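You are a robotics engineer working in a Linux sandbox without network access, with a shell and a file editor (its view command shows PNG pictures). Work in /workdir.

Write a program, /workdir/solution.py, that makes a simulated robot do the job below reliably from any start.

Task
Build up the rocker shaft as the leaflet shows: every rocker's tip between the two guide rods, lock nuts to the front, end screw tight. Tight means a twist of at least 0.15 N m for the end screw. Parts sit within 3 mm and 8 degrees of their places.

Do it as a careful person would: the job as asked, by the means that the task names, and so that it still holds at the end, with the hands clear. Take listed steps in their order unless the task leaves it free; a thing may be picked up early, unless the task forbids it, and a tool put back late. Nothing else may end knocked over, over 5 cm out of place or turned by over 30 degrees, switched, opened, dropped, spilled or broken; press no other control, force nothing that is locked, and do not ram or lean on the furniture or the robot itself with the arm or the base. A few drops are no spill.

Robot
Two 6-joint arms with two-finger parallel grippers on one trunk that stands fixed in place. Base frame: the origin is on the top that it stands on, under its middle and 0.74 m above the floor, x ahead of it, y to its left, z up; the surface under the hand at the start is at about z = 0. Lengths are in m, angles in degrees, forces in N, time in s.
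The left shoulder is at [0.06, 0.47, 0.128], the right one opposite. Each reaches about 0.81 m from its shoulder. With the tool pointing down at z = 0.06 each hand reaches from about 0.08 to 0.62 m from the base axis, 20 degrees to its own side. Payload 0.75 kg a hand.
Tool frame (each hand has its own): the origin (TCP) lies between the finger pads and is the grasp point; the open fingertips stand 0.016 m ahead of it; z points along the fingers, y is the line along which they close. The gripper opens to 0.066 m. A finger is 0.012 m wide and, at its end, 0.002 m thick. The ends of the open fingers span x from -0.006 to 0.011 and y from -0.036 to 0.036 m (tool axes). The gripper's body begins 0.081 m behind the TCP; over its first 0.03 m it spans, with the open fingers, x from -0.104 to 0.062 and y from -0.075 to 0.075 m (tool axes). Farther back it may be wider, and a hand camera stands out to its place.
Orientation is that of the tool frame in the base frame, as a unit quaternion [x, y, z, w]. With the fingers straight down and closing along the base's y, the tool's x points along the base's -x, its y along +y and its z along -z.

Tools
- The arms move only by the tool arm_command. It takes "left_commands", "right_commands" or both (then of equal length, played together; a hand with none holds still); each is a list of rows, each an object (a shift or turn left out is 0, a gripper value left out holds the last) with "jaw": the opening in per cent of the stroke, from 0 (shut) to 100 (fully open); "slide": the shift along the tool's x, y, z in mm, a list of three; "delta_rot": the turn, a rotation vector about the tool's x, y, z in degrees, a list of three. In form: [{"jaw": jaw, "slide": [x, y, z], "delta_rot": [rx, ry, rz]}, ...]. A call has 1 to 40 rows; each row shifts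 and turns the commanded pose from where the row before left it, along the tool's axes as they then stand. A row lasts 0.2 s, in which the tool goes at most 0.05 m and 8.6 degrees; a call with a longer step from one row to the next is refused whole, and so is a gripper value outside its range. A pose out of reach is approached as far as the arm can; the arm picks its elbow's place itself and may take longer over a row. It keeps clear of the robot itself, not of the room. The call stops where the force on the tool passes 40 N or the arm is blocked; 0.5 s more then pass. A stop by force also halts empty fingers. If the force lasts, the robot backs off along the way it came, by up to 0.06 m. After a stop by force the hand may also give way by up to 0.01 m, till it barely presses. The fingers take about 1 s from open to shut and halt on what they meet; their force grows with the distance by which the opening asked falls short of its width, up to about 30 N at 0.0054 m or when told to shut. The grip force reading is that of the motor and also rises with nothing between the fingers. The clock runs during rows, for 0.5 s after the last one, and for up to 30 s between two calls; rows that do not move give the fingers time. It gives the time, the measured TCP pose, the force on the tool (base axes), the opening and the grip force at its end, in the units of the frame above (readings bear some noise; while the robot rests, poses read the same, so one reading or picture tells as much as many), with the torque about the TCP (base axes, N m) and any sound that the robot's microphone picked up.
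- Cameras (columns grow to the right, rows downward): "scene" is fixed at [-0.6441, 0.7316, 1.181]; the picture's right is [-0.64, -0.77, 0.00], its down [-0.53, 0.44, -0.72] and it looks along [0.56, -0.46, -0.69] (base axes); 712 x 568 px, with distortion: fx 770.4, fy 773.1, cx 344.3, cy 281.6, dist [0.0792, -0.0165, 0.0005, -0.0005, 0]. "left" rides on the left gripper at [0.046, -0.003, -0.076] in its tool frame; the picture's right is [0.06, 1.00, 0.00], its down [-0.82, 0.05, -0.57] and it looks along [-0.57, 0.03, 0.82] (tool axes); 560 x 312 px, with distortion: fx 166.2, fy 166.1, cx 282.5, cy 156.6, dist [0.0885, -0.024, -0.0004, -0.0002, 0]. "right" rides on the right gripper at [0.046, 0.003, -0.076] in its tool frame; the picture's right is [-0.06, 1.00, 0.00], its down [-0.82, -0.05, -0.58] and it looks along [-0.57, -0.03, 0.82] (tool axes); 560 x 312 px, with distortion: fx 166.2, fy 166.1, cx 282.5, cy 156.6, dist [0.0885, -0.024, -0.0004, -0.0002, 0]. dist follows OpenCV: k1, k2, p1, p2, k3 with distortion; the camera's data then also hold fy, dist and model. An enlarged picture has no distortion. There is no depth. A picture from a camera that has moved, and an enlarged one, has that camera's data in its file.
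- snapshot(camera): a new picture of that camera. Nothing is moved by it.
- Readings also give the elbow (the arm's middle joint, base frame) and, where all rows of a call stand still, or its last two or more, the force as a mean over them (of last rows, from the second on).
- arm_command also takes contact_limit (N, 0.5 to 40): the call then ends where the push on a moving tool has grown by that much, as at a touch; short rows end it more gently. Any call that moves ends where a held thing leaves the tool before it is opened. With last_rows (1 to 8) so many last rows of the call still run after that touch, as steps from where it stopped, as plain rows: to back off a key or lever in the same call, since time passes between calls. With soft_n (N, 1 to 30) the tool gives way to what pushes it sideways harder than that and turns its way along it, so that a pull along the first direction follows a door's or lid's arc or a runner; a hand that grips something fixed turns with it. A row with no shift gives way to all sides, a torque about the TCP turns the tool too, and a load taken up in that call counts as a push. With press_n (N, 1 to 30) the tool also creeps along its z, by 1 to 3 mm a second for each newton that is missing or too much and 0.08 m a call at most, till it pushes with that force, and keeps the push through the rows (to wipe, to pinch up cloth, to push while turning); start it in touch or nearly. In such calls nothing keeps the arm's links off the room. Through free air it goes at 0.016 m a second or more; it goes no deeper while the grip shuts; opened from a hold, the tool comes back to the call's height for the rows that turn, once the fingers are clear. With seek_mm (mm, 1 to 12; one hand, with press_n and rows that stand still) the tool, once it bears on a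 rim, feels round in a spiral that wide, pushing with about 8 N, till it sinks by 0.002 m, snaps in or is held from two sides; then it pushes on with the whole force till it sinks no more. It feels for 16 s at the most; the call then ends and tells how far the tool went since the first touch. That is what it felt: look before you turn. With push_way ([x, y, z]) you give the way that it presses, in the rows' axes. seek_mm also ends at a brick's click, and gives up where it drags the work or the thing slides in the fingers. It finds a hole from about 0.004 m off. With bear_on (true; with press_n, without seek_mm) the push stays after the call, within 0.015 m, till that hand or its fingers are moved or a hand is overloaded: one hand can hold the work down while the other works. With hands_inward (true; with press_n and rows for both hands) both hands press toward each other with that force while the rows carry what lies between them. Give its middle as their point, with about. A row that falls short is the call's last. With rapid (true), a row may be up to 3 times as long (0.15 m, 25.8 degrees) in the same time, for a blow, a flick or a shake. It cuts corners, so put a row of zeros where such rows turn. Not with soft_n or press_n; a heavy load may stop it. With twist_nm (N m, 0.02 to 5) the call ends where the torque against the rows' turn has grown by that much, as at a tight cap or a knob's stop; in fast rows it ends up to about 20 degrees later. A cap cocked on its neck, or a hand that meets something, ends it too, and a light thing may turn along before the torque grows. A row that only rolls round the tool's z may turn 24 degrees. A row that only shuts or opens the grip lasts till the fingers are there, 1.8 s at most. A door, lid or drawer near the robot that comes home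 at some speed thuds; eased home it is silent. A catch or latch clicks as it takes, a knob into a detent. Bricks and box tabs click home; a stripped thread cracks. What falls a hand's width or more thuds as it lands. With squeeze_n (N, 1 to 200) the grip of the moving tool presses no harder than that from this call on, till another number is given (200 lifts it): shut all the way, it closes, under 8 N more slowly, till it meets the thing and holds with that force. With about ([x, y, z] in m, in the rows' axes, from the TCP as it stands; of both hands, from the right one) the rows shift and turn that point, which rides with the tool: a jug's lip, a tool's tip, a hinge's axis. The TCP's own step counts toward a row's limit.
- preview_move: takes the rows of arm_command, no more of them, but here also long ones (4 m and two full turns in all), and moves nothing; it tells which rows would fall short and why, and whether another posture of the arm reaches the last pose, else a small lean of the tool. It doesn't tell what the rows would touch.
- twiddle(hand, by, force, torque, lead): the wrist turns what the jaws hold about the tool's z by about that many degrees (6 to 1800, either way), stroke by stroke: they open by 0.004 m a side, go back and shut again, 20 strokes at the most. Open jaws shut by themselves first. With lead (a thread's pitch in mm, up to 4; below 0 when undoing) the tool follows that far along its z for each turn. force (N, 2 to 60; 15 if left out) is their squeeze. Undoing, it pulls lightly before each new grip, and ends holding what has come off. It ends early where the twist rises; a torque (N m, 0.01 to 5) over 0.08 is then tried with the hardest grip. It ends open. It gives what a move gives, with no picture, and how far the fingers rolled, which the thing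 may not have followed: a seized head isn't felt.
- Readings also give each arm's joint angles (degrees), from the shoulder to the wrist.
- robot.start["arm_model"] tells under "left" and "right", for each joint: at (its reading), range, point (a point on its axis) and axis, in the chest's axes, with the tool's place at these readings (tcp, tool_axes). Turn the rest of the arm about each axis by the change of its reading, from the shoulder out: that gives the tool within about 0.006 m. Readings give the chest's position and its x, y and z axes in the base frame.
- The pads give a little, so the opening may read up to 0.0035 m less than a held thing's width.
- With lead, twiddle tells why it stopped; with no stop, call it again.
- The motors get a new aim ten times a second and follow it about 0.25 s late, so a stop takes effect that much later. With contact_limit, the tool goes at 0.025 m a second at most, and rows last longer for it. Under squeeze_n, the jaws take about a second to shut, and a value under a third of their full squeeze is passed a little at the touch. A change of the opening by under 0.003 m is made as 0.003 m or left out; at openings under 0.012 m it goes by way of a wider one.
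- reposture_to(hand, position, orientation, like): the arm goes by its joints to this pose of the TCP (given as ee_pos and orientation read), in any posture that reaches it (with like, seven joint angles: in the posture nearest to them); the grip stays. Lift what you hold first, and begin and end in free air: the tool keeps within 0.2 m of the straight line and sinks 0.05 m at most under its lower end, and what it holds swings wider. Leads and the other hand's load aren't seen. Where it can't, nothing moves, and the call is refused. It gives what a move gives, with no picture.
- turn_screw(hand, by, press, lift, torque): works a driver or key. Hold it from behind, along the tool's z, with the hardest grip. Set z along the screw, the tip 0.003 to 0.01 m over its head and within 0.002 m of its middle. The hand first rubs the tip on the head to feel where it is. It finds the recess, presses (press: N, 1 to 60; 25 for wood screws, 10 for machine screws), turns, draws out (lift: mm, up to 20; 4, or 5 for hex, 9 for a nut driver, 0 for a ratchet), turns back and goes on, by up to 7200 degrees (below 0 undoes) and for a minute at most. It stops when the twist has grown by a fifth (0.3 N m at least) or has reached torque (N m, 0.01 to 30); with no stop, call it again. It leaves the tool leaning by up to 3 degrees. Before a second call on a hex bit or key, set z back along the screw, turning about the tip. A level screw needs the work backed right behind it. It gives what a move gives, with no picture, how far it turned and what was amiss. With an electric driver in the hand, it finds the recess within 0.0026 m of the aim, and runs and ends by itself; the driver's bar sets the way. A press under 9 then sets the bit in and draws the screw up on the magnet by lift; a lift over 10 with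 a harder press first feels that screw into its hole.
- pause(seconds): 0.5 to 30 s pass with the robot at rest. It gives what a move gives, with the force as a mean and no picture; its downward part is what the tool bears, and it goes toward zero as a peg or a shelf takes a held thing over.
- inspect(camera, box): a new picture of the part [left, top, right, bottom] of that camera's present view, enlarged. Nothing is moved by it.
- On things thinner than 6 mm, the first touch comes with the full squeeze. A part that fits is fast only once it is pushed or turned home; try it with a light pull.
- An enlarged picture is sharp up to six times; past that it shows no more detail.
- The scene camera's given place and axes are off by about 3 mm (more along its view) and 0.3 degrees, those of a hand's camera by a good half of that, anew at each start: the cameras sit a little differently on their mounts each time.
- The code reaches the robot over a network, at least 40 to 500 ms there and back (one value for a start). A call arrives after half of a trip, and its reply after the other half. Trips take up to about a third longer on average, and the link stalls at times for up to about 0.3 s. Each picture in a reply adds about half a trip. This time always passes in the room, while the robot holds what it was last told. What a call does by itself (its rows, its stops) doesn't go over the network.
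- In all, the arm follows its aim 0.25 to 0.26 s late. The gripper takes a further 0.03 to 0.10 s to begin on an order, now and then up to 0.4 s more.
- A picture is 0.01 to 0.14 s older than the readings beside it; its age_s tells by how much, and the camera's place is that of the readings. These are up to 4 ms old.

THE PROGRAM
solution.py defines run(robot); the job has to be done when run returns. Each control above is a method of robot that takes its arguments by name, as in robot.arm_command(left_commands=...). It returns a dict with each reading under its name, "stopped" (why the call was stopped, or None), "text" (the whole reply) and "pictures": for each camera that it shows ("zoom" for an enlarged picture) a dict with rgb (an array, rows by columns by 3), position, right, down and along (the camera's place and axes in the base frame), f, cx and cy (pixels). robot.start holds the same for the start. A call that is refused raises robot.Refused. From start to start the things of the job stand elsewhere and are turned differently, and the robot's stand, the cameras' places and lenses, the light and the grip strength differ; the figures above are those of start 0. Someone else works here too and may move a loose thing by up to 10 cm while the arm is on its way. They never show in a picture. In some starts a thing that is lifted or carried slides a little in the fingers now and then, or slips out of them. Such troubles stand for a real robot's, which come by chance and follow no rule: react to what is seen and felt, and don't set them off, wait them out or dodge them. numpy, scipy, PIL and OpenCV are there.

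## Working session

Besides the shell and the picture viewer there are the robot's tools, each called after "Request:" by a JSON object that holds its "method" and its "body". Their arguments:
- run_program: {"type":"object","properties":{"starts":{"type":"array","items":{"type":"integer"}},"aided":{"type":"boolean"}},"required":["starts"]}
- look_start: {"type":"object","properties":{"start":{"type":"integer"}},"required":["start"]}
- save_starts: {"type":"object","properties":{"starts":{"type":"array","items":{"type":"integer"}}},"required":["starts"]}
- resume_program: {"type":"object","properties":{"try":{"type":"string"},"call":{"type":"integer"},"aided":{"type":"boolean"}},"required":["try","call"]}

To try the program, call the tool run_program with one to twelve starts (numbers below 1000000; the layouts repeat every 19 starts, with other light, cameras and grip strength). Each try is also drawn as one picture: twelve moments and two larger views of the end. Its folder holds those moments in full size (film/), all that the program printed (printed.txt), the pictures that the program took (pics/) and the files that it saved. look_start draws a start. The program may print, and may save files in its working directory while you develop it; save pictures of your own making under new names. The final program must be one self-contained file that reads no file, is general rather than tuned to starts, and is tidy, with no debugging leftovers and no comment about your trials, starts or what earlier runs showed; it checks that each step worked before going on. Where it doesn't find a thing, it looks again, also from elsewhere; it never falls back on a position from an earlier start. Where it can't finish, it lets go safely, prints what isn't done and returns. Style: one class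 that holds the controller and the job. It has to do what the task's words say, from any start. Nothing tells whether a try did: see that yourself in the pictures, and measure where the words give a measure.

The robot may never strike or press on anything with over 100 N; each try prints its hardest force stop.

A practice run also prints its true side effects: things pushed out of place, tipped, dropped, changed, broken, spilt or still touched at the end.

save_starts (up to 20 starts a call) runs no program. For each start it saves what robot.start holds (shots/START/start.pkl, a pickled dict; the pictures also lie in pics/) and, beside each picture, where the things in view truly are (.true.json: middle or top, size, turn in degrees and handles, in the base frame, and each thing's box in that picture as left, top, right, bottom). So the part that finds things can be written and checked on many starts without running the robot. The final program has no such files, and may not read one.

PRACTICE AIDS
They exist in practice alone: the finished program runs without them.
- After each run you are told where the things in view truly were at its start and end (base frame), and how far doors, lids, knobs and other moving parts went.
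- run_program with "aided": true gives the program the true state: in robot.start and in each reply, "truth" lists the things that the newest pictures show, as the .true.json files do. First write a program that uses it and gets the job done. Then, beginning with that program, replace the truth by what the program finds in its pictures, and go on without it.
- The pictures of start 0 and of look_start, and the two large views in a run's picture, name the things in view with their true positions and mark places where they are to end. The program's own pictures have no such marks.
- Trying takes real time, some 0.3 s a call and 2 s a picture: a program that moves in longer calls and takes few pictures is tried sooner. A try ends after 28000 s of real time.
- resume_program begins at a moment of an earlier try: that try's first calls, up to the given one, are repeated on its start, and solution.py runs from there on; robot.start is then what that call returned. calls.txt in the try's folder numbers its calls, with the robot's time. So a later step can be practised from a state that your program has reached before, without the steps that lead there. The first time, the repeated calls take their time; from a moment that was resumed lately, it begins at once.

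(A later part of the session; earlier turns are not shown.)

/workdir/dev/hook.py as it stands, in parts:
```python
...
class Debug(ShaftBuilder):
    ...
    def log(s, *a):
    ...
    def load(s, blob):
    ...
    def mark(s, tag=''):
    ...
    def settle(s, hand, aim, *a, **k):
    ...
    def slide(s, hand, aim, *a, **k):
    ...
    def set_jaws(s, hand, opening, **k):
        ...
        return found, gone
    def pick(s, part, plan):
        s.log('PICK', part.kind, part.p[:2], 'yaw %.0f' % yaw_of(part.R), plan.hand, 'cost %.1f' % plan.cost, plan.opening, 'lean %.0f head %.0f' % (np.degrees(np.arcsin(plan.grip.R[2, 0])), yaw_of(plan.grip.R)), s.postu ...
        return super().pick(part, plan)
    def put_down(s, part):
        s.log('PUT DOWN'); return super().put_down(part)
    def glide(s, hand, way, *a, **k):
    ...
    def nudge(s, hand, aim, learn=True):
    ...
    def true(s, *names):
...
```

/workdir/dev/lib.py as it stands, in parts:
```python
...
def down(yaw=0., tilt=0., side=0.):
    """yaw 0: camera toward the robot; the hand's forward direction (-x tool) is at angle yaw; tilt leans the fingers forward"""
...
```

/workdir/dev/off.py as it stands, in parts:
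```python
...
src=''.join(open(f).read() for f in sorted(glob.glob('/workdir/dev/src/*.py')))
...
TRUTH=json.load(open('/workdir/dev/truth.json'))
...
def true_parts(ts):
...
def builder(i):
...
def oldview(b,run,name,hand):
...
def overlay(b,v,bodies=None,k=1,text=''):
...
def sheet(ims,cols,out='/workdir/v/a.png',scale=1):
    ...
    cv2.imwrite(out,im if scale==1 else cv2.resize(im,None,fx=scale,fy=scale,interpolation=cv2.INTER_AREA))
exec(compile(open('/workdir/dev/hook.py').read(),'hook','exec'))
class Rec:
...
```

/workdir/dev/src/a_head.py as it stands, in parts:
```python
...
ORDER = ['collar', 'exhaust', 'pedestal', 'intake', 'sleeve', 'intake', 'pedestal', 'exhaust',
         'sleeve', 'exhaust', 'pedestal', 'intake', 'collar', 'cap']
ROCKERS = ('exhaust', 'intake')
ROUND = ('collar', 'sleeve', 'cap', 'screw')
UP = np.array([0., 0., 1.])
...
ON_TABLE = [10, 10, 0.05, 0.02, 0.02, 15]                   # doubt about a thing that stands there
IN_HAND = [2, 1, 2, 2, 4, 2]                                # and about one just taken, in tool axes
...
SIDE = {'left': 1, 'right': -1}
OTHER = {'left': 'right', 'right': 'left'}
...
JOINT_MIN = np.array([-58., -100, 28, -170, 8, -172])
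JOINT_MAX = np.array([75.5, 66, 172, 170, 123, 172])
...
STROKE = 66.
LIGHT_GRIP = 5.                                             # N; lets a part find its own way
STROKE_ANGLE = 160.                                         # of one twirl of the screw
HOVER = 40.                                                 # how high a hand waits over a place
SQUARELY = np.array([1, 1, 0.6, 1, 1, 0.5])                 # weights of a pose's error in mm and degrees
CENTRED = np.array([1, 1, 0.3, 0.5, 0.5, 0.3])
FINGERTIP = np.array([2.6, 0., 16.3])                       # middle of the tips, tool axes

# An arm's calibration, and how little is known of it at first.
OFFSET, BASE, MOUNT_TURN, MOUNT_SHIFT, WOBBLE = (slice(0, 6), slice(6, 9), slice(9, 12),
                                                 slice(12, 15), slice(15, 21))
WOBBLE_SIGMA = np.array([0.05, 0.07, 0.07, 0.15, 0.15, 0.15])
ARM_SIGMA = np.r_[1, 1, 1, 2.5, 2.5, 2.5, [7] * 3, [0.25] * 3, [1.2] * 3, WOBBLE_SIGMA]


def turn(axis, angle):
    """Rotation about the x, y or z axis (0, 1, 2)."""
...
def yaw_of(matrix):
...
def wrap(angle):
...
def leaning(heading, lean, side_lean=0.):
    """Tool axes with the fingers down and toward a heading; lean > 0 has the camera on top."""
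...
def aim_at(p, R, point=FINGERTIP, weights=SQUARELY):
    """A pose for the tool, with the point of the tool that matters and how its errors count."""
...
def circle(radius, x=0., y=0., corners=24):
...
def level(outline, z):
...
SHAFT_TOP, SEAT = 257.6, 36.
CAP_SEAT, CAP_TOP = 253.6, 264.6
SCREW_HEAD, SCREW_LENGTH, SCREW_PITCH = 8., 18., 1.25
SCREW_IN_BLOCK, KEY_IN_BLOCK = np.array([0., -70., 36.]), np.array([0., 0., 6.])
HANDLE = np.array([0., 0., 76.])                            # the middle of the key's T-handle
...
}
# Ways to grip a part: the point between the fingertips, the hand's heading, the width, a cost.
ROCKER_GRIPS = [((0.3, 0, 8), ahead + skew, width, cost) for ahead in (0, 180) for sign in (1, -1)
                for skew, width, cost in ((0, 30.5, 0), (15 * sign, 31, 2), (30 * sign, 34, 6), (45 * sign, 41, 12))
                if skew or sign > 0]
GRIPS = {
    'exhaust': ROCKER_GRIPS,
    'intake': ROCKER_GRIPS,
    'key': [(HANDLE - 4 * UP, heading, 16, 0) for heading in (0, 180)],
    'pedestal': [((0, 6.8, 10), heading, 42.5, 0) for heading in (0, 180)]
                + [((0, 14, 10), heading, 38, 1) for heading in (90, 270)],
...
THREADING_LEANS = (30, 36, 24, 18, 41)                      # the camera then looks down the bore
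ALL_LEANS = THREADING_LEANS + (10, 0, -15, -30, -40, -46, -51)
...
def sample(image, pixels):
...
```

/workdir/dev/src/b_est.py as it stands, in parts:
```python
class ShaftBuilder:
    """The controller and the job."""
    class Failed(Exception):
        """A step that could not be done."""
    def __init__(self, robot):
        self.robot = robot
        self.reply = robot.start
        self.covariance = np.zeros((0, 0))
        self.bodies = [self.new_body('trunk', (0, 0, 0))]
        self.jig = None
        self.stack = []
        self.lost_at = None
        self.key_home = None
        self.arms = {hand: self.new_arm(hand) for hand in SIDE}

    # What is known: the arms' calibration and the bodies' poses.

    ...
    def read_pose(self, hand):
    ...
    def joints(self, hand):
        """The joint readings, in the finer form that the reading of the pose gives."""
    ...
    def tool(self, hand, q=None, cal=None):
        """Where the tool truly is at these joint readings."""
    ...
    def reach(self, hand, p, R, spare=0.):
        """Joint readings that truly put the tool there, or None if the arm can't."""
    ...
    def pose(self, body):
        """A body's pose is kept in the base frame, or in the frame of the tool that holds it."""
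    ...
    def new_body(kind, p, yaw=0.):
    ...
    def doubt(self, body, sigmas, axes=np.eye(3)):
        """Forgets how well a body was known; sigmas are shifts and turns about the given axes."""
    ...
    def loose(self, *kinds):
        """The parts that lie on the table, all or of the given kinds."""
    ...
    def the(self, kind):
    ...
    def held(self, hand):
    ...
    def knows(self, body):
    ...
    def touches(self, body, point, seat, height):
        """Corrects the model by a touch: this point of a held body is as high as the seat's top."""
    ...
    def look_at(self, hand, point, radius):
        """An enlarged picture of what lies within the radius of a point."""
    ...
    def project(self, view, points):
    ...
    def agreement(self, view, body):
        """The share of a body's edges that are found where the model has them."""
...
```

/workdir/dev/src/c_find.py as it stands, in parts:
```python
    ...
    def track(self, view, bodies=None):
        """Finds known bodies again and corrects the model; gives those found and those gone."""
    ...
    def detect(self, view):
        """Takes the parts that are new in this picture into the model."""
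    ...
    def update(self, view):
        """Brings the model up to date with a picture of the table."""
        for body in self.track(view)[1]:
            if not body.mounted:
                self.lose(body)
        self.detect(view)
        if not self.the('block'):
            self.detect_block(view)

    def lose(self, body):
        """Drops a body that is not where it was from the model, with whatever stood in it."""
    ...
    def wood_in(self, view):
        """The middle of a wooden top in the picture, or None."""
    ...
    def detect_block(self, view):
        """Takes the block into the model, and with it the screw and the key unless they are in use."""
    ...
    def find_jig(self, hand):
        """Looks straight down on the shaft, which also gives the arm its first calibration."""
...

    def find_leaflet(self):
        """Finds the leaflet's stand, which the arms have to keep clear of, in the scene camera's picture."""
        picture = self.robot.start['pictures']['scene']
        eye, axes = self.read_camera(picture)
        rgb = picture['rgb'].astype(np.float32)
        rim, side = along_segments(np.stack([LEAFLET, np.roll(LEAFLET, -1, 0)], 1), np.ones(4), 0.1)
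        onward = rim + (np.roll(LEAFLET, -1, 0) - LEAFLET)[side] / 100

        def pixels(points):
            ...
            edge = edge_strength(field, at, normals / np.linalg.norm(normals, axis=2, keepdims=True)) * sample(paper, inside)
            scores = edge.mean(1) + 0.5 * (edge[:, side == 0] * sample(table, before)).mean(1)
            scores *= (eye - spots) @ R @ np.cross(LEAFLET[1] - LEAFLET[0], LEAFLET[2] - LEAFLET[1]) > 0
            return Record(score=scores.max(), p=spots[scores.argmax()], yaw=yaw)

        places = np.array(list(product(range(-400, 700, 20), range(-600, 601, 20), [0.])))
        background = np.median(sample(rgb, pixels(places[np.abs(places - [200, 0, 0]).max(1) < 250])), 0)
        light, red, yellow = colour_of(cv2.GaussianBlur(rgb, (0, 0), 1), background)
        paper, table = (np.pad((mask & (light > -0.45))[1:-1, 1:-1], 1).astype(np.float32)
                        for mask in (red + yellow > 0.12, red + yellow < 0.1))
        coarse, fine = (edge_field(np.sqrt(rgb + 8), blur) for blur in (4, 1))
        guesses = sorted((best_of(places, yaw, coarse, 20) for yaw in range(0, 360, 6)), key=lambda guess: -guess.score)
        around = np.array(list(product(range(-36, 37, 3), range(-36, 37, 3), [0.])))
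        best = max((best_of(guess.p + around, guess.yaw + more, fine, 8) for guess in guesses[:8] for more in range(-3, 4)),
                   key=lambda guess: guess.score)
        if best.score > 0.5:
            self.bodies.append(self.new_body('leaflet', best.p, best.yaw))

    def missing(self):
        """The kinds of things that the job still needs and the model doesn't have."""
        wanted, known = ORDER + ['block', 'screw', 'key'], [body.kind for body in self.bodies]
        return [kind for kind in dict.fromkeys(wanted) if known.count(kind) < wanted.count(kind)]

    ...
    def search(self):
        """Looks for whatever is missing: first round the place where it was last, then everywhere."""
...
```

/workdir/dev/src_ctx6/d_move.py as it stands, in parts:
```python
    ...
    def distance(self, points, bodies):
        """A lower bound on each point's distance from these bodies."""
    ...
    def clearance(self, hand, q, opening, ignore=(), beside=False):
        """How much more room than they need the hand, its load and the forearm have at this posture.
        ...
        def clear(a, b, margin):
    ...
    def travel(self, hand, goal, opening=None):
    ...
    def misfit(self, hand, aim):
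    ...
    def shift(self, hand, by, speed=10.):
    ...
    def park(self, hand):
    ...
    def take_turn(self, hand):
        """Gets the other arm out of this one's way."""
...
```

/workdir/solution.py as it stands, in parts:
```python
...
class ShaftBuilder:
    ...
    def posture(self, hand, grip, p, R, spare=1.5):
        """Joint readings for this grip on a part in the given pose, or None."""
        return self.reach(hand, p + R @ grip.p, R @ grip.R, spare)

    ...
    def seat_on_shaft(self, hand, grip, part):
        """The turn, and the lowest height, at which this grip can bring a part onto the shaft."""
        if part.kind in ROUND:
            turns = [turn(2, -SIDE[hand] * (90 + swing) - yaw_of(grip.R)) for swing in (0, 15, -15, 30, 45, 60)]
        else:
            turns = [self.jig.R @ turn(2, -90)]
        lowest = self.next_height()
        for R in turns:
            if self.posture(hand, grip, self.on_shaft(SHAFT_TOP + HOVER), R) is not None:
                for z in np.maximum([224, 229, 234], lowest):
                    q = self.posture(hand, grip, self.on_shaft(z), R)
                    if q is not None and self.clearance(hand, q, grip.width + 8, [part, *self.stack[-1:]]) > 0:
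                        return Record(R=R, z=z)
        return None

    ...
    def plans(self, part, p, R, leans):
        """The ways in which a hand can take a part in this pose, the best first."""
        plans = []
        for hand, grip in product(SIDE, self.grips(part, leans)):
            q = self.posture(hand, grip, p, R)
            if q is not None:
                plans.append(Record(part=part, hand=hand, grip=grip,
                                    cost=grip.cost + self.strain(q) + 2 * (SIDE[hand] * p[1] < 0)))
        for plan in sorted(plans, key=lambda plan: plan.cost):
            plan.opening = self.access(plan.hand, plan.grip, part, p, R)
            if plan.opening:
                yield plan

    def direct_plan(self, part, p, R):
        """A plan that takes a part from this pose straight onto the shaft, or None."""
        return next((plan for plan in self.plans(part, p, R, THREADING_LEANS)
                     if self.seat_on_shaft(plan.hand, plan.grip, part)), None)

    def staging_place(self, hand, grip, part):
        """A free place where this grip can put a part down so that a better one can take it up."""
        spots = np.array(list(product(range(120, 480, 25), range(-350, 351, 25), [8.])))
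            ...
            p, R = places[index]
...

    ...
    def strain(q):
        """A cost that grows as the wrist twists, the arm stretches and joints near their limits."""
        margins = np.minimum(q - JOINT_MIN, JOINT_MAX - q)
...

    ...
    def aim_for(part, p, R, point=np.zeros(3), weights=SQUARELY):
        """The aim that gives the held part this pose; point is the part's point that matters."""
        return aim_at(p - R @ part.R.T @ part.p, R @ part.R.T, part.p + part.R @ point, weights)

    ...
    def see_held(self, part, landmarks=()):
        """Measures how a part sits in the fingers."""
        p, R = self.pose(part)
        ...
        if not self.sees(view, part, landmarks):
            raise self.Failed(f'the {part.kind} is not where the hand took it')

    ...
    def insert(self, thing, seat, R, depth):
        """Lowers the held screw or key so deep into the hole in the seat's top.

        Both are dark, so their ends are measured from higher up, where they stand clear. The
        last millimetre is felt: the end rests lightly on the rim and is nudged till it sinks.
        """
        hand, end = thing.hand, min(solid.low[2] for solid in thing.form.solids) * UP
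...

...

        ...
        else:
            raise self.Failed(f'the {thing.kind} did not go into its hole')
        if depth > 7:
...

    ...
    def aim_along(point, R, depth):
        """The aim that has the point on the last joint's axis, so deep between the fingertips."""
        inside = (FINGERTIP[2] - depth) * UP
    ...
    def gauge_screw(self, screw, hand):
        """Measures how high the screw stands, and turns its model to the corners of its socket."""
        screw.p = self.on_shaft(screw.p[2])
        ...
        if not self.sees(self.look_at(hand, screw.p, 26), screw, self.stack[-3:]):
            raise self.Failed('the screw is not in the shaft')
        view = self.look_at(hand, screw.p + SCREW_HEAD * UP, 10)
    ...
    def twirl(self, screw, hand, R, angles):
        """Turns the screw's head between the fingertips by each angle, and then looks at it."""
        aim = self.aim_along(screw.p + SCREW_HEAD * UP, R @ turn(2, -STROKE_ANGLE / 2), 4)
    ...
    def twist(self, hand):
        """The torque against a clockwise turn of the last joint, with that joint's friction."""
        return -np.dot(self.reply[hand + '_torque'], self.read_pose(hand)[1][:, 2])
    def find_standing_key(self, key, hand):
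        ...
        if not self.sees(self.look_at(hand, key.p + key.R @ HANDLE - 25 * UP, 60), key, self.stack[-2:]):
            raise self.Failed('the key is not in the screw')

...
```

```bash
cd /workdir/dev; cat > t23.py <<'E'
from off import *
import inspect
code=src[src.index("    def find_leaflet"):src.index("    def missing")]
code=code.replace("        if best.score > 0.5:","        print([(round(g.score,2),g.p[:2],g.yaw) for g in guesses[:8]],best)\n        cv2.imwrite('/workdir/v/a.png',np.hstack([rgb[:,:,::-1],np.dstack([paper,table,table*0])*255]))\n        if best.score > 0.5:")
import textwrap;exec(textwrap.dedent(code))
b=builder(17);find_leaflet(b)
E
python3 t23.py
```

```text
[(np.float64(0.69), array([-220.,    0.]), 90), (np.float64(0.58), array([500., 440.]), 252), (np.float64(0.54), array([500., 420.]), 270), (np.float64(0.51), array([280., 340.]), 78), (np.float64(0.5), array([500., 400.]), 222), (np.float64(0.5), array([480., 380.]), 258), (np.float64(0.5), array([480., 420.]), 246), (np.float64(0.49), array([260., 180.]), 84)] namespace(score=np.float64(0.5335657049243979), p=array([-223.,  -36.,    0.]), yaw=91)[ WARN:0@3.407] global loadsave.cpp:1063 imwrite_ Unsupported depth image for selected encoder is fallbacked to CV_8U.
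```

View /workdir/v/a.png

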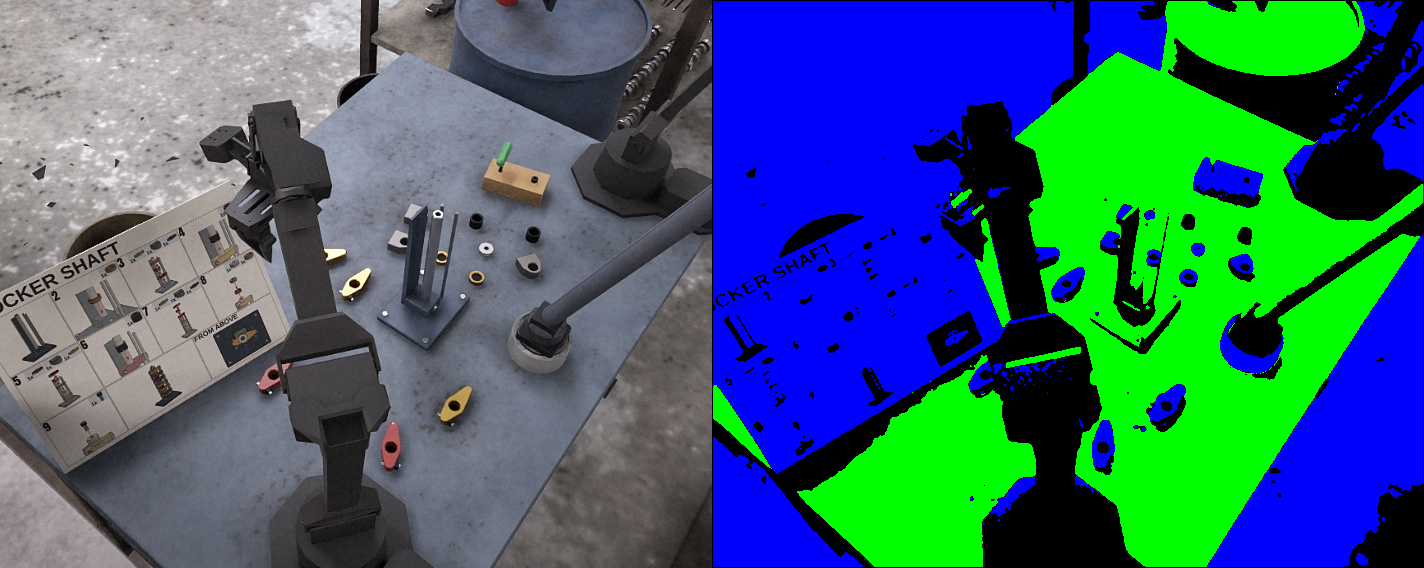

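```bash
cd /workdir/dev; python3 - <<'E'
p='src/c_find.py'; s=open(p).read()
s=s.replace('''        paper, table = (np.pad((mask & (light > -0.45))[1:-1, 1:-1], 1).astype(np.float32)
                        for mask in (red + yellow > 0.12, red + yellow < 0.1))
''','''        paper, table = (np.pad(mask[1:-1, 1:-1], 1).astype(np.float32)
                        for mask in ((red + yellow > 0.12) & (light > -0.5), red + yellow < 0.12))
''').replace("for guess in guesses[:8] for more in range(-3, 4))","for guess in guesses[:12] for more in range(-3, 4))")
open(p,'w').write(s)
E
cat > t23.py <<'E'
from off import *
code=src[src.index("    def find_leaflet"):src.index("    def missing")]
code=code.replace("        if best.score > 0.5:","        print(round(best.score,2),best.p[:2],best.yaw,end=' | ')\n        if best.score > 0.5:")
import textwrap;exec(textwrap.dedent(code))
for i in range(19): print(i,end=' ');find_leaflet(builder(i))
E
python3 t23.py
cat > t24.py <<'E'
from off import *
# block detection on the recorded survey pictures
ims=[]
for run,i in (('010_start7',7),('010_start0',0),('010_start11',11),('010_start13',13)):
    for name in [h+k+t for h in 'lr' for k in '012' for t in 'abc']:
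        b=builder(i);hand='left' if name[0]=='l' else 'right'
        v=oldview(b,run,name,hand);m=b.wood_in(v)
        if m is None: continue
        b.look_at=lambda *a:v;t=time.time()
        b.detect_block(v);x=b.the('block')
        print(run,name,m[:2],x and (x.p[:2],round(yaw_of(x.R)),round(b.agreement(v,x),2)),round(time.time()-t,1),[(u['centre'][:2],u['yaw']) for u in TRUTH[str(i)] if u['name']=='hex key'])
        ims.append(overlay(b,v,[y for y in b.bodies if y.kind in('block','key','screw')]))
sheet(ims,4,scale=.7)
E
echo; python3 t24.py
```

```text
0 0.92 [420. 366.] 273 | 1 1.0 [511. 360.] 263 | 2 0.98 [474. 403.] 271 | 3 1.01 [526. 388.] 265 | 4 0.94 [500. 383.] 264 | 5 0.95 [492. 309.] 254 | 6 0.96 [466. 432.] 267 | 7 1.01 [554. 380.] 268 | 8 0.89 [454. 334.] 263 | 9 0.93 [557. 385.] 271 | 10 1.08 [498. 395.] 258 | 11 1.12 [437. 434.] 271 | 12 1.03 [434. 417.] 280 | 13 1.0 [-303.  -71.] 28 | 14 0.91 [480. 397.] 269 | 15 1.02 [440. 424.] 265 | 16 1.02 [492. 349.] 262 | 17 0.95 [497. 428.] 256 | 18 0.87 [437. 363.] 276 | 
010_start7 r0a [ 241.02 -319.98] None 0.5 [([0.327, -0.332], -95.0)]
010_start7 r0b [ 265.95 -320.85] (array([ 310.78, -323.29]), -92, np.float64(0.98)) 1.0 [([0.327, -0.332], -95.0)]
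010_start7 r0c [ 271.14 -337.08] (array([ 313.  , -334.57]), -92, np.float64(1.0)) 1.1 [([0.327, -0.332], -95.0)]
010_start7 r1c [ 281.46 -344.25] (array([ 322.98, -366.87]), -92, np.float64(0.99)) 1.3 [([0.327, -0.332], -95.0)]
010_start0 r0c [ 291.18 -352.47] (array([ 330.29, -338.04]), -79, np.float64(1.0)) 1.1 [([0.329, -0.328], -78.0)]
010_start0 r1c [ 300.4 -343.3] (array([ 341.13, -350.96]), -79, np.float64(1.0)) 1.3 [([0.329, -0.328], -78.0)]
010_start11 r0a [ 226.11 -241.26] None 1.2 []
010_start11 r0b [ 236.64 -240.76] (array([ 276.96, -262.35]), -80, np.float64(0.94)) 1.3 []
010_start11 r1c [ 212.56 -260.92] (array([ 267.66, -273.48]), -79, np.float64(0.97)) 1.6 []
010_start11 r2c [ 217.83 -263.  ] (array([ 269.31, -257.28]), -79, np.float64(0.96)) 0.7 []
010_start13 l0c [231.67 340.43] (array([188.55, 339.27]), 86, np.float64(1.0)) 1.1 [([0.172, 0.329], 83.0)]
010_start13 l1c [232.22 324.4 ] (array([181.86, 328.21]), 86, np.float64(0.99)) 1.1 [([0.172, 0.329], 83.0)]
```

```bash
cd /workdir/dev; cat > src/e_hand.py <<'E'

    # Planning.

    @staticmethod
    def grips(part, leans):
        """The tool's poses in the part's frame, the best first; away is the way out of a grip."""
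        options = []
        for (point, heading, width, cost, *side_lean), lean in product(GRIPS[part.kind], leans):
            R, slant = leaning(heading, lean, *side_lean), np.sin(np.radians(lean))
            point = np.r_[point[:2], max(point[2], 2.6 + 4.5 * abs(slant))]
            options.append(Record(p=point - R @ (FINGERTIP - [3 * slant, 0, 0]), R=R, point=point, width=width,
                                  away=-R[:, 2] if part.kind == 'key' else UP,
                                  cost=cost + (abs(lean) - 30) ** 2 / 100 + 2 * (lean < 0)))
        return sorted(options, key=lambda grip: grip.cost)

    def grip_on(self, part):
        """The grip on a held part as it truly is."""
        return Record(p=-part.p @ part.R, R=part.R.T, width=self.opening(part.hand),
                      away=-part.R[2] if part.kind == 'key' else UP)

    def posture(self, hand, grip, p, R, spare=1.5):
        """Joint readings for this grip on a part in the given pose, or None."""
        return self.reach(hand, p + R @ grip.p, R @ grip.R, spare)

    @staticmethod
    def strain(q):
        """A cost that grows as the wrist twists, the arm stretches and joints near their limits."""
        margins = np.minimum(q - JOINT_MIN, JOINT_MAX - q)
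        return (q[3] / 45) ** 2 + (q[5] / 120) ** 2 + 3 * np.sum(np.maximum(1 - margins / [5, 10, 35, 10, 20, 15], 0) ** 2)

    def access(self, hand, grip, part, p, R, slack=0.):
        """The widest opening with which the hand can come to a part in this pose and lift it, or None."""
        shifts = [R @ grip.away * way for way in (0, 20, HOVER)] + [(20 if part.mounted else HOVER) * UP]
        postures = [self.posture(hand, grip, p + shift, R, 1.5 - slack) for shift in shifts]
        if any(q is None for q in postures):
            return None
        for opening in np.minimum(grip.width + np.array([20, 13]), STROKE):
            if all(self.clearance(hand, q, opening, [part]) > -slack for q in postures[:3]):
                return opening
        return None

    def plans(self, part, p, R, leans):
        """The ways in which a hand can take a part in this pose, the best first."""
        plans = []
        for hand, grip in product(SIDE, self.grips(part, leans)):
            q = self.posture(hand, grip, p, R)
            if q is not None:
                plans.append(Record(part=part, hand=hand, grip=grip,
                                    cost=grip.cost + self.strain(q) + 2 * (SIDE[hand] * p[1] < 0)))
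        for plan in sorted(plans, key=lambda plan: plan.cost):
            plan.opening = self.access(plan.hand, plan.grip, part, p, R)
            if plan.opening:
                yield plan

    def on_shaft(self, z):
        return self.jig.p + z * UP

    def next_height(self):
        if ORDER[len(self.stack)] == 'cap':
            return CAP_SEAT
        return SEAT + sum(part.form.height for part in self.stack)

    def lift_aim(self, lift, z, back=0.):
        """The lifting hand's aim with its fingertips' upper corners at that height."""
        R = self.jig.R @ leaning(lift.skew - 90 * lift.side, np.interp(z, (SEAT, LIFT_TOP), lift.leans))
        corner = self.on_shaft(z) + self.jig.R[:, 1] * lift.under - R[:, 2] * [1, 1, 0] * back / np.hypot(*R[:2, 2])
        return aim_at(corner - R @ TIP_CORNER, R, TIP_CORNER, CENTRED)

    def plan_lift(self, hand, kind):
        """How this hand can carry a part down the shaft on its fingertips, or None.

        From the free side the fingers fork round the shaft or reach under a rocker's tail.
        From between the rods they can only reach under a rocker's tip.
        """
        side = SIDE[hand] * np.sign(self.jig.R[1, 1])
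        if kind not in ROCKERS and side < 0:
            return None
        under, opening = (0, 21) if kind not in ROCKERS else (20, 4) if side > 0 else (-31, 4)
        lifts = []
        for gap, skew, leans in product((18, 45), (0, 8, -8), product((44, 50, 56), (50, 56, 62))):
            lift = Record(hand=hand, side=side, under=under, opening=opening, skew=skew, leans=leans,
                          bottom=min(self.next_height() + gap, LIFT_TOP))
            places = [(LIFT_TOP, LIFT_BACK), *product(np.linspace(LIFT_TOP, lift.bottom, 7), [0]), (lift.bottom, LIFT_BACK)]
            postures = [self.reach_aim(hand, self.lift_aim(lift, *place), 1.5) for place in places]
            if all(q is not None for q in postures) and np.abs(np.diff(postures, axis=0)).max() < 35:
                lifts.append((gap / 3 + abs(skew) / 4 + max(map(self.strain, postures)), lift, postures))
        return next((lift for _, lift, postures in sorted(lifts, key=lambda option: option[0])
                     if all(self.clearance(hand, q, opening + 3 * (not under)) > -0.5 for q in postures[::-1])), None)

    def can_thread(self, hand):
        """A part that would fall far down the shaft needs the other hand to carry it down."""
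        return self.next_height() > THREADED - SHORT_FALL or self.lifts[OTHER[hand]] is not None

    def seat_on_shaft(self, hand, grip, part):
        """The turn, and the lowest height, at which this grip can bring a part onto the shaft."""
        if not self.can_thread(hand) or not 12 < np.degrees(np.arcsin(grip.R[2, 0])) < 46:
            return None
        if part.kind in ROUND:
            turns = [turn(2, -SIDE[hand] * (90 + swing) - yaw_of(grip.R)) for swing in (0, 15, -15, 30, 45, 60)]
        else:
            turns = [self.jig.R @ turn(2, -90)]
        for R in turns:
            if self.posture(hand, grip, self.on_shaft(SHAFT_TOP + HOVER), R) is not None:
                for z in np.maximum(THREADED + np.array([0, 5, 10]), self.next_height()):
                    q = self.posture(hand, grip, self.on_shaft(z), R)
                    if q is not None and self.clearance(hand, q, grip.width + 8, [part, *self.stack[-1:]]) > 0:
                        return Record(R=R, z=z)
        return None

    def direct_plan(self, part, p, R):
        """A plan that takes a part from this pose straight onto the shaft, or None."""
        return next((plan for plan in self.plans(part, p, R, THREADING_LEANS)
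                     if self.seat_on_shaft(plan.hand, plan.grip, part)), None)

    def free_places(self, hand, grip, part):
        """Places where this grip can put a part down, those handy for threading first."""
        spots = np.array(list(product(range(120, 480, 25), range(-350, 351, 25), [8.])))
        room = self.distance(spots, [body for body in self.bodies if body is not part])
        handy = self.jig.p * [0, 1, 0] + [290, SIDE[hand] * (170 if self.can_thread(hand) else -130), 0]
        yaws = range(0, 360, 45) if part.kind in ROUND else yaw_of(self.jig.R) - 90 + np.array([0, 25, -25, 50, -50, 80, -80])
        places = []
        for p, yaw in product(spots[room > part.form.solids[0].size + 22] * [1, 1, 0], yaws):
            q = self.posture(hand, grip, p, turn(2, yaw), 4)
            if q is not None:
                places.append(Record(p=p, R=turn(2, yaw), cost=self.strain(q) + np.linalg.norm(p - handy) / 60))
        for place in sorted(places, key=lambda place: place.cost)[:60]:
            place.opening = self.access(hand, grip, part, place.p, place.R)
            if place.opening:
                yield place

    def staging_place(self, hand, grip, part):
        """A free place where this grip can put a part down so that a better one can take it up."""
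        for place in self.free_places(hand, grip, part):
            plan = self.direct_plan(part, place.p, place.R)
            if plan and plan.cost < 8:
                return place
        return None

    def choose(self, kind):
        """The best plan for any loose part of this kind."""
        direct = [self.direct_plan(part, part.p, part.R) for part in self.loose(kind)]
        if any(direct):
            return min(filter(None, direct), key=lambda plan: plan.cost)
        plans = [plan for part in self.loose(kind) for plan in islice(self.plans(part, part.p, part.R, ALL_LEANS), 4)]
        for plan in sorted(plans, key=lambda plan: plan.cost):
            if self.staging_place(plan.hand, plan.grip, plan.part):
                return plan
        raise self.Failed(f'no {kind} was found that a hand can take')

    # Handling.

    @staticmethod
    def aim_for(part, p, R, point=np.zeros(3), weights=SQUARELY):
        """The aim that gives the held part this pose; point is the part's point that matters."""
        return aim_at(p - R @ part.R.T @ part.p, R @ part.R.T, part.p + part.R @ point, weights)

    def reach_aim(self, hand, aim, spare=0.):
        return self.reach(hand, aim.p, aim.R, spare)

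    def sees(self, view, body, landmarks=()):
        return any(found is body for found in self.track(view, [body, *landmarks])[0])

    def close_up(self, hand, part):
        p, R = self.pose(part)
        return self.look_at(hand, p + R[:, 2] * part.form.height / 2, 30 + part.form.height / 3)

    def see_held(self, part, landmarks=()):
        """Measures how a part sits in the fingers."""
        if not self.sees(self.close_up(part.hand, part), part, landmarks):
            raise self.Failed(f'the {part.kind} is not where the hand took it')

    def pick(self, plan):
        """Takes a part up, after looking whether it is still there and the hand still has room."""
        hand, grip, part = plan.hand, plan.grip, plan.part
        support = [] if part.kind in ORDER else self.stack[-2:] if part.mounted else [self.the('block')]

        def aim(way):
            return aim_at(part.p + part.R @ (grip.p + way * grip.away), part.R @ grip.R)

        def look():
            if not (self.knows(part) and self.sees(self.close_up(hand, part), part, support)):
                if not part.mounted:
                    self.lose(support[0] if support else part)
                raise self.Failed(f'the {part.kind} is no longer where it was')

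        self.take_turn(hand)
        self.travel(hand, self.reach_aim(hand, aim(HOVER)), plan.opening)
        if not part.mounted:
            self.update(self.look_at(hand, part.p, 75))
        look()
        if (self.access(hand, grip, part, part.p, part.R, 1) or 0) < plan.opening or self.misfit(hand, aim(HOVER)) > 20:
            raise self.Failed(f'the {part.kind} needs another grip')
        self.slide(hand, aim(14))
        look()
        self.settle(hand, aim(14), 1.5)
        self.slide(hand, aim(1), 6)
        self.settle(hand, aim(0), 1.2, 3, False)
        self.set_jaws(hand, 0, squeeze_n=200)
        if abs(self.opening(hand) - grip.width) > 5:
            self.set_jaws(hand, plan.opening)
            self.slide(hand, aim(HOVER))
            raise self.Failed(f'the fingers did not catch the {part.kind}')
        p, R = self.tool(hand)
        rise, part.mounted = 20 if part.mounted else HOVER, False
        part.hand, part.p, part.R = hand, (part.p - p) @ R, R.T @ part.R
        part.p[1] -= (part.p + part.R @ grip.point)[1]
        self.doubt(part, IN_HAND)
        self.shift(hand, rise * UP, 5 if support else 10)
        self.see_held(part)

    def let_go(self, part, opening):
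        hand = part.hand
        part.p, part.R = self.pose(part)
        part.hand = None
        self.set_jaws(hand, opening)

    def put_down(self, part):
        """Stands a held part on the table, where a good grip can take it up again if there is such a place."""
        hand, grip = part.hand, self.grip_on(part)
        place = self.staging_place(hand, grip, part) or next(self.free_places(hand, grip, part), None)
        if place is None:
            raise self.Failed(f'there is no free place for the {part.kind}')

        def aim(height):
            return self.aim_for(part, place.p + height * UP, place.R)

        self.travel(hand, self.reach_aim(hand, aim(HOVER)))
        self.track(self.close_up(hand, part), [part])
        self.slide(hand, aim(8))
        self.settle(hand, aim(6), 2)
        self.slide(hand, aim(-1.5), 4, False)
        self.let_go(part, place.opening)
        part.p, part.R = part.p * [1, 1, 0], turn(2, yaw_of(part.R))
        self.doubt(part, [3, 3] + ON_TABLE[2:])
        self.shift(hand, HOVER * UP)
        self.update(self.look_at(hand, part.p, 60))

    def align(self, part, R, height, tolerance):
        """Brings the held part to that height over the shaft, going by what the hand's camera shows."""
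        for _ in range(4):
            self.see_held(part, [self.jig])
            aim = self.aim_for(part, self.on_shaft(SHAFT_TOP + height), R, weights=CENTRED)
            if self.misfit(part.hand, aim) < tolerance:
                return
            self.settle(part.hand, aim, 0.8 * tolerance, 3)

    def thread(self, part, seat):
        """Slides the held part onto the shaft as far as the hand can go."""
        hand = part.hand

        def aim(z):
            return self.aim_for(part, self.on_shaft(z), seat.R)

        def height():
            return self.pose(part)[0][2]

        self.travel(hand, self.reach_aim(hand, aim(SHAFT_TOP + 22)))
        self.align(part, seat.R, 22, 4)
        self.slide(hand, aim(SHAFT_TOP + 6))
        self.align(part, seat.R, 6, 0.9)
        for _ in range(3):
            if height() > SHAFT_TOP - 2.5:
                self.nudge(hand, aim(SHAFT_TOP - 6), False)
        if height() > SHAFT_TOP - 2.5:
            raise self.Failed(f'the {part.kind} did not go onto the shaft')
        self.set_jaws(hand, 0, squeeze_n=LIGHT_GRIP)
        for _ in range(7):
            if height() > seat.z + 2.5:
                self.nudge(hand, aim(max(height() - 9, seat.z)), False)
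        if height() > seat.z + 5:
            raise self.Failed(f'the {part.kind} stuck on the shaft')

    def reach_under(self, lift):
        """Brings the lifting hand's fingertips in under the part that the other hand holds."""
        hand = lift.hand
        self.travel(hand, self.reach_aim(hand, self.lift_aim(lift, LIFT_TOP, LIFT_BACK)), lift.opening)
        for back, tolerance in ((14, 1.2), (0, 1.5)):
            self.sight_jig(lift, LIFT_TOP + 15)
            self.slide(hand, self.lift_aim(lift, LIFT_TOP, back), 6)
            self.settle(hand, self.lift_aim(lift, LIFT_TOP, back), tolerance, 3)

    def sight_jig(self, lift, z):
        self.track(self.look_at(lift.hand, self.on_shaft(z), 50), [self.jig])

    def carry_down(self, lift):
        """Lowers the lifting hand along the shaft and draws it out from under its load."""
        hand = lift.hand
        stops = np.linspace(LIFT_TOP, lift.bottom, int((LIFT_TOP - lift.bottom) / 55) + 2)
        for high, low in zip(stops, stops[1:]):
            if high < LIFT_TOP:
                self.sight_jig(lift, high)
            way = [self.reach_aim(hand, self.lift_aim(lift, z), -0.8) for z in np.linspace(high, low, 7)[1:]]
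            if any(q is None for q in way) or not self.glide(hand, way, 12, False):
                break
        self.slide(hand, self.lift_aim(lift, self.tool(hand)[0][2] + (self.tool(hand)[1] @ TIP_CORNER)[2], LIFT_BACK), 6)

    def mount(self, kind):
        """Puts the next part onto the shaft, by way of the table if the first grip won't do for that."""
        self.lifts = {hand: self.plan_lift(hand, kind) for hand in SIDE}
        for _ in range(3):
            if not any(map(self.held, SIDE)):
                self.search()
                self.pick(self.choose(kind))
            part = next(filter(None, map(self.held, SIDE)))
            hand = part.hand
            seat = self.seat_on_shaft(hand, self.grip_on(part), part)
            if seat:
                break
            self.put_down(part)
        else:
            raise self.Failed(f'no grip on the {kind} reaches the shaft')
        lift = self.next_height() <= THREADED - SHORT_FALL and self.lifts[OTHER[hand]]
        self.thread(part, seat)
        if lift:
            self.reach_under(lift)
        self.let_go(part, self.opening(hand) + 9)
        part.mounted, part.p, part.R = True, self.on_shaft(self.next_height()), seat.R
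        self.stack.append(part)
        self.shift(hand, (SHAFT_TOP + 45 - self.tool(hand)[0][2]) * UP)
        if lift:
            self.carry_down(lift)
        self.witness = lift.hand if lift else hand

    def check_seat(self):
        """Looks whether the last part has slid down to its seat, from elsewhere if need be."""
        part, hand = self.stack[-1], self.witness
        seat, R = part.p[2], part.R
        for heading in (None, 0, 25, -25):
            if heading is not None:
                hand = OTHER[hand]
                axes = leaning(heading - SIDE[hand] * 90, 50)
                self.take_turn(hand)
                self.travel(hand, self.reach(hand, self.on_shaft(seat + 35) - axes @ (FINGERTIP + 75 * UP), axes), STROKE)
            part.p, part.R = self.on_shaft(seat), R
            self.doubt(part, [0.2, 0.2, 2, 0.2, 0.2, 3])
            view = self.look_at(hand, part.p + part.form.height * UP, 50)
            seated = self.sees(view, part, [self.jig]) and abs(part.p[2] - seat) < 3
            part.p = self.on_shaft(seat)
            if seated:
                part.state = self.jig.state
                return
        raise self.Failed(f'the {part.kind} is not on its seat')
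E
cat > src/f_screw.py <<'E'

    # The end screw and its key.

    def insert(self, thing, seat, R, depth):
        """Lowers the held screw or key so deep into the hole in the seat's top.

        Both are dark, so their ends are measured from higher up, where they stand clear. The
        last millimetre is felt: the end rests lightly on the rim and is nudged till it sinks.
        """
        hand, end = thing.hand, min(solid.low[2] for solid in thing.form.solids) * UP
        landmarks = [seat] + [part for part in self.stack[-3:] if part is not seat]

        def mouth():
            return seat.p + seat.form.height * UP

        def tip():
            p, axes = self.pose(thing)
            return p + axes @ end

        def aim(height, aside=0.):
            return self.aim_for(thing, mouth() + height * UP + aside - end, R, end, CENTRED)

        self.take_turn(hand)
        self.travel(hand, self.reach_aim(hand, aim(16)))
        if seat.kind == 'block' and not self.sees(self.look_at(hand, mouth(), 70), seat):
            self.lose(seat)
            raise self.Failed('the block is no longer where it was')
        for _ in range(4):
            self.see_held(thing, landmarks)
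            self.track(self.look_at(hand, mouth() + 8 * UP, 20), [thing] + landmarks)
            self.nudge(hand, aim(7))
            self.settle(hand, aim(3), 1.3, 4)
            self.track(self.look_at(hand, mouth(), 20), landmarks)
            self.nudge(hand, aim(-1.5), False)
            aside = np.zeros(3)
            for count in range(10):
                if tip()[2] < mouth()[2] - 3.2:
                    break
                if count == 2:
                    self.track(self.look_at(hand, mouth(), 20), landmarks)
                    self.touches(thing, tip(), seat, mouth()[2] - 0.3)
                aside = np.clip(0.5 * aside + 0.3 * (mouth() - tip()) * [1, 1, 0], -2.5, 2.5)
                self.nudge(hand, aim(-4, aside), False)
            self.see_held(thing, landmarks)
            if tip()[2] < mouth()[2] - 2.5 and np.linalg.norm((tip() - mouth())[:2]) < 3:
                break
            self.shift(hand, (mouth()[2] + 16 - tip()[2]) * UP, 4)
        else:
            raise self.Failed(f'the {thing.kind} did not go into its hole')
        if depth > 7:
            self.set_jaws(hand, 0, squeeze_n=LIGHT_GRIP)
        for height in np.linspace(-4, -depth, int(depth / 8) + 2)[1:]:
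            self.nudge(hand, aim(height), False)

    def turns(self, hand, grip, low, high, yaws=range(-180, 180, 3), spare=1.5):
        """Those of the yaws in which this grip can lower a thing from high to low, the best first."""
        options = []
        for yaw in yaws:
            postures = [self.posture(hand, grip, p, turn(2, yaw), spare) for p in (low, high)]
            if all(q is not None for q in postures):
                options.append((self.strain(postures[1]), yaw))
        return [yaw for _, yaw in sorted(options)]

    def set_screw(self):
        """Takes the screw from the block and stands it in the shaft's end."""
        low, high = self.on_shaft(SCREW_DROPPED), self.on_shaft(CAP_TOP + SCREW_LENGTH + 16)
        if not any(map(self.held, SIDE)):
            self.search()
            screw = self.needed('screw')
            self.pick(self.first(plan for plan in self.plans(screw, screw.p, screw.R, (22, 28, 16))
                                 if len(self.turns(plan.hand, plan.grip, low, high)) > 10))
        screw = self.the('screw')
        hand = screw.hand
        self.insert(screw, self.stack[-1], turn(2, self.first(self.turns(hand, self.grip_on(screw), low, high))), 10)
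        self.let_go(screw, 26)
        screw.mounted, screw.p, screw.R = True, low, np.eye(3)
        self.shift(hand, 12 * UP - 20 * self.tool(hand)[1][:, 2])

    def needed(self, kind):
        if not self.the(kind):
            raise self.Failed(f'the {kind} was not found')
        return self.the(kind)

    def first(self, options):
        for option in options:
            return option
        raise self.Failed('no grip reaches both places')

    def upright(self, point, depth):
        """The free hand that stands most upright over a point, and its axes, with the point so deep between the tips."""
        options = []
        for hand, lean, swing in product(SIDE, range(0, 34, 2), range(-60, 45, 10)):
            R = leaning(SIDE[hand] * (90 + swing), -lean)
            postures = [self.reach(hand, point + rise * UP - R[:, 2] * (FINGERTIP[2] - depth), R, 1.5) for rise in (-6, 30)]
            if all(q is not None for q in postures) and not self.held(hand):
                options.append((lean ** 2 / 60 + self.strain(postures[0]), hand, R @ turn(2, SIDE[hand] * postures[0][5])))
        return self.first(sorted(options, key=lambda option: option[0]))[1:]

    @staticmethod
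    def aim_along(point, R, depth):
        """The aim that has the point on the last joint's axis, so deep between the fingertips."""
        inside = (FINGERTIP[2] - depth) * UP
        return aim_at(point - R @ inside, R, inside, CENTRED * [1, 1, 2.5, 1, 1, 0.5])

    def over_screw(self, screw):
        """Brings the hand that will twirl the screw over it; gives that hand and its axes."""
        hand, R = self.upright(screw.p + SCREW_HEAD * UP, 4)
        R = R @ turn(2, -STROKE_ANGLE / 2)
        self.take_turn(hand)
        self.travel(hand, self.reach_aim(hand, self.aim_along(screw.p + (SCREW_HEAD + 16) * UP, R, 4)), 28)
        self.gauge_screw(screw, hand)
        return hand, R

    def gauge_screw(self, screw, hand):
        """Measures how high the screw stands, and turns its model to the corners of its socket."""
        screw.p = self.on_shaft(screw.p[2])
        self.doubt(screw, [0.2, 0.2, 1.5, 0.1, 0.1, 0.1])
        if not self.sees(self.look_at(hand, screw.p, 26), screw, self.stack[-3:]):
            raise self.Failed('the screw is not in the shaft')
        view = self.look_at(hand, screw.p + SCREW_HEAD * UP, 10)
        self.track(view, [screw, self.stack[-1]])
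        rings = [level(circle(radius, corners=96), SCREW_HEAD - 0.4) + screw.p for radius in np.linspace(2.7, 3.5, 6)]
        shades = sample(view.smooth, self.project(view, np.array(rings))).sum((0, 2))
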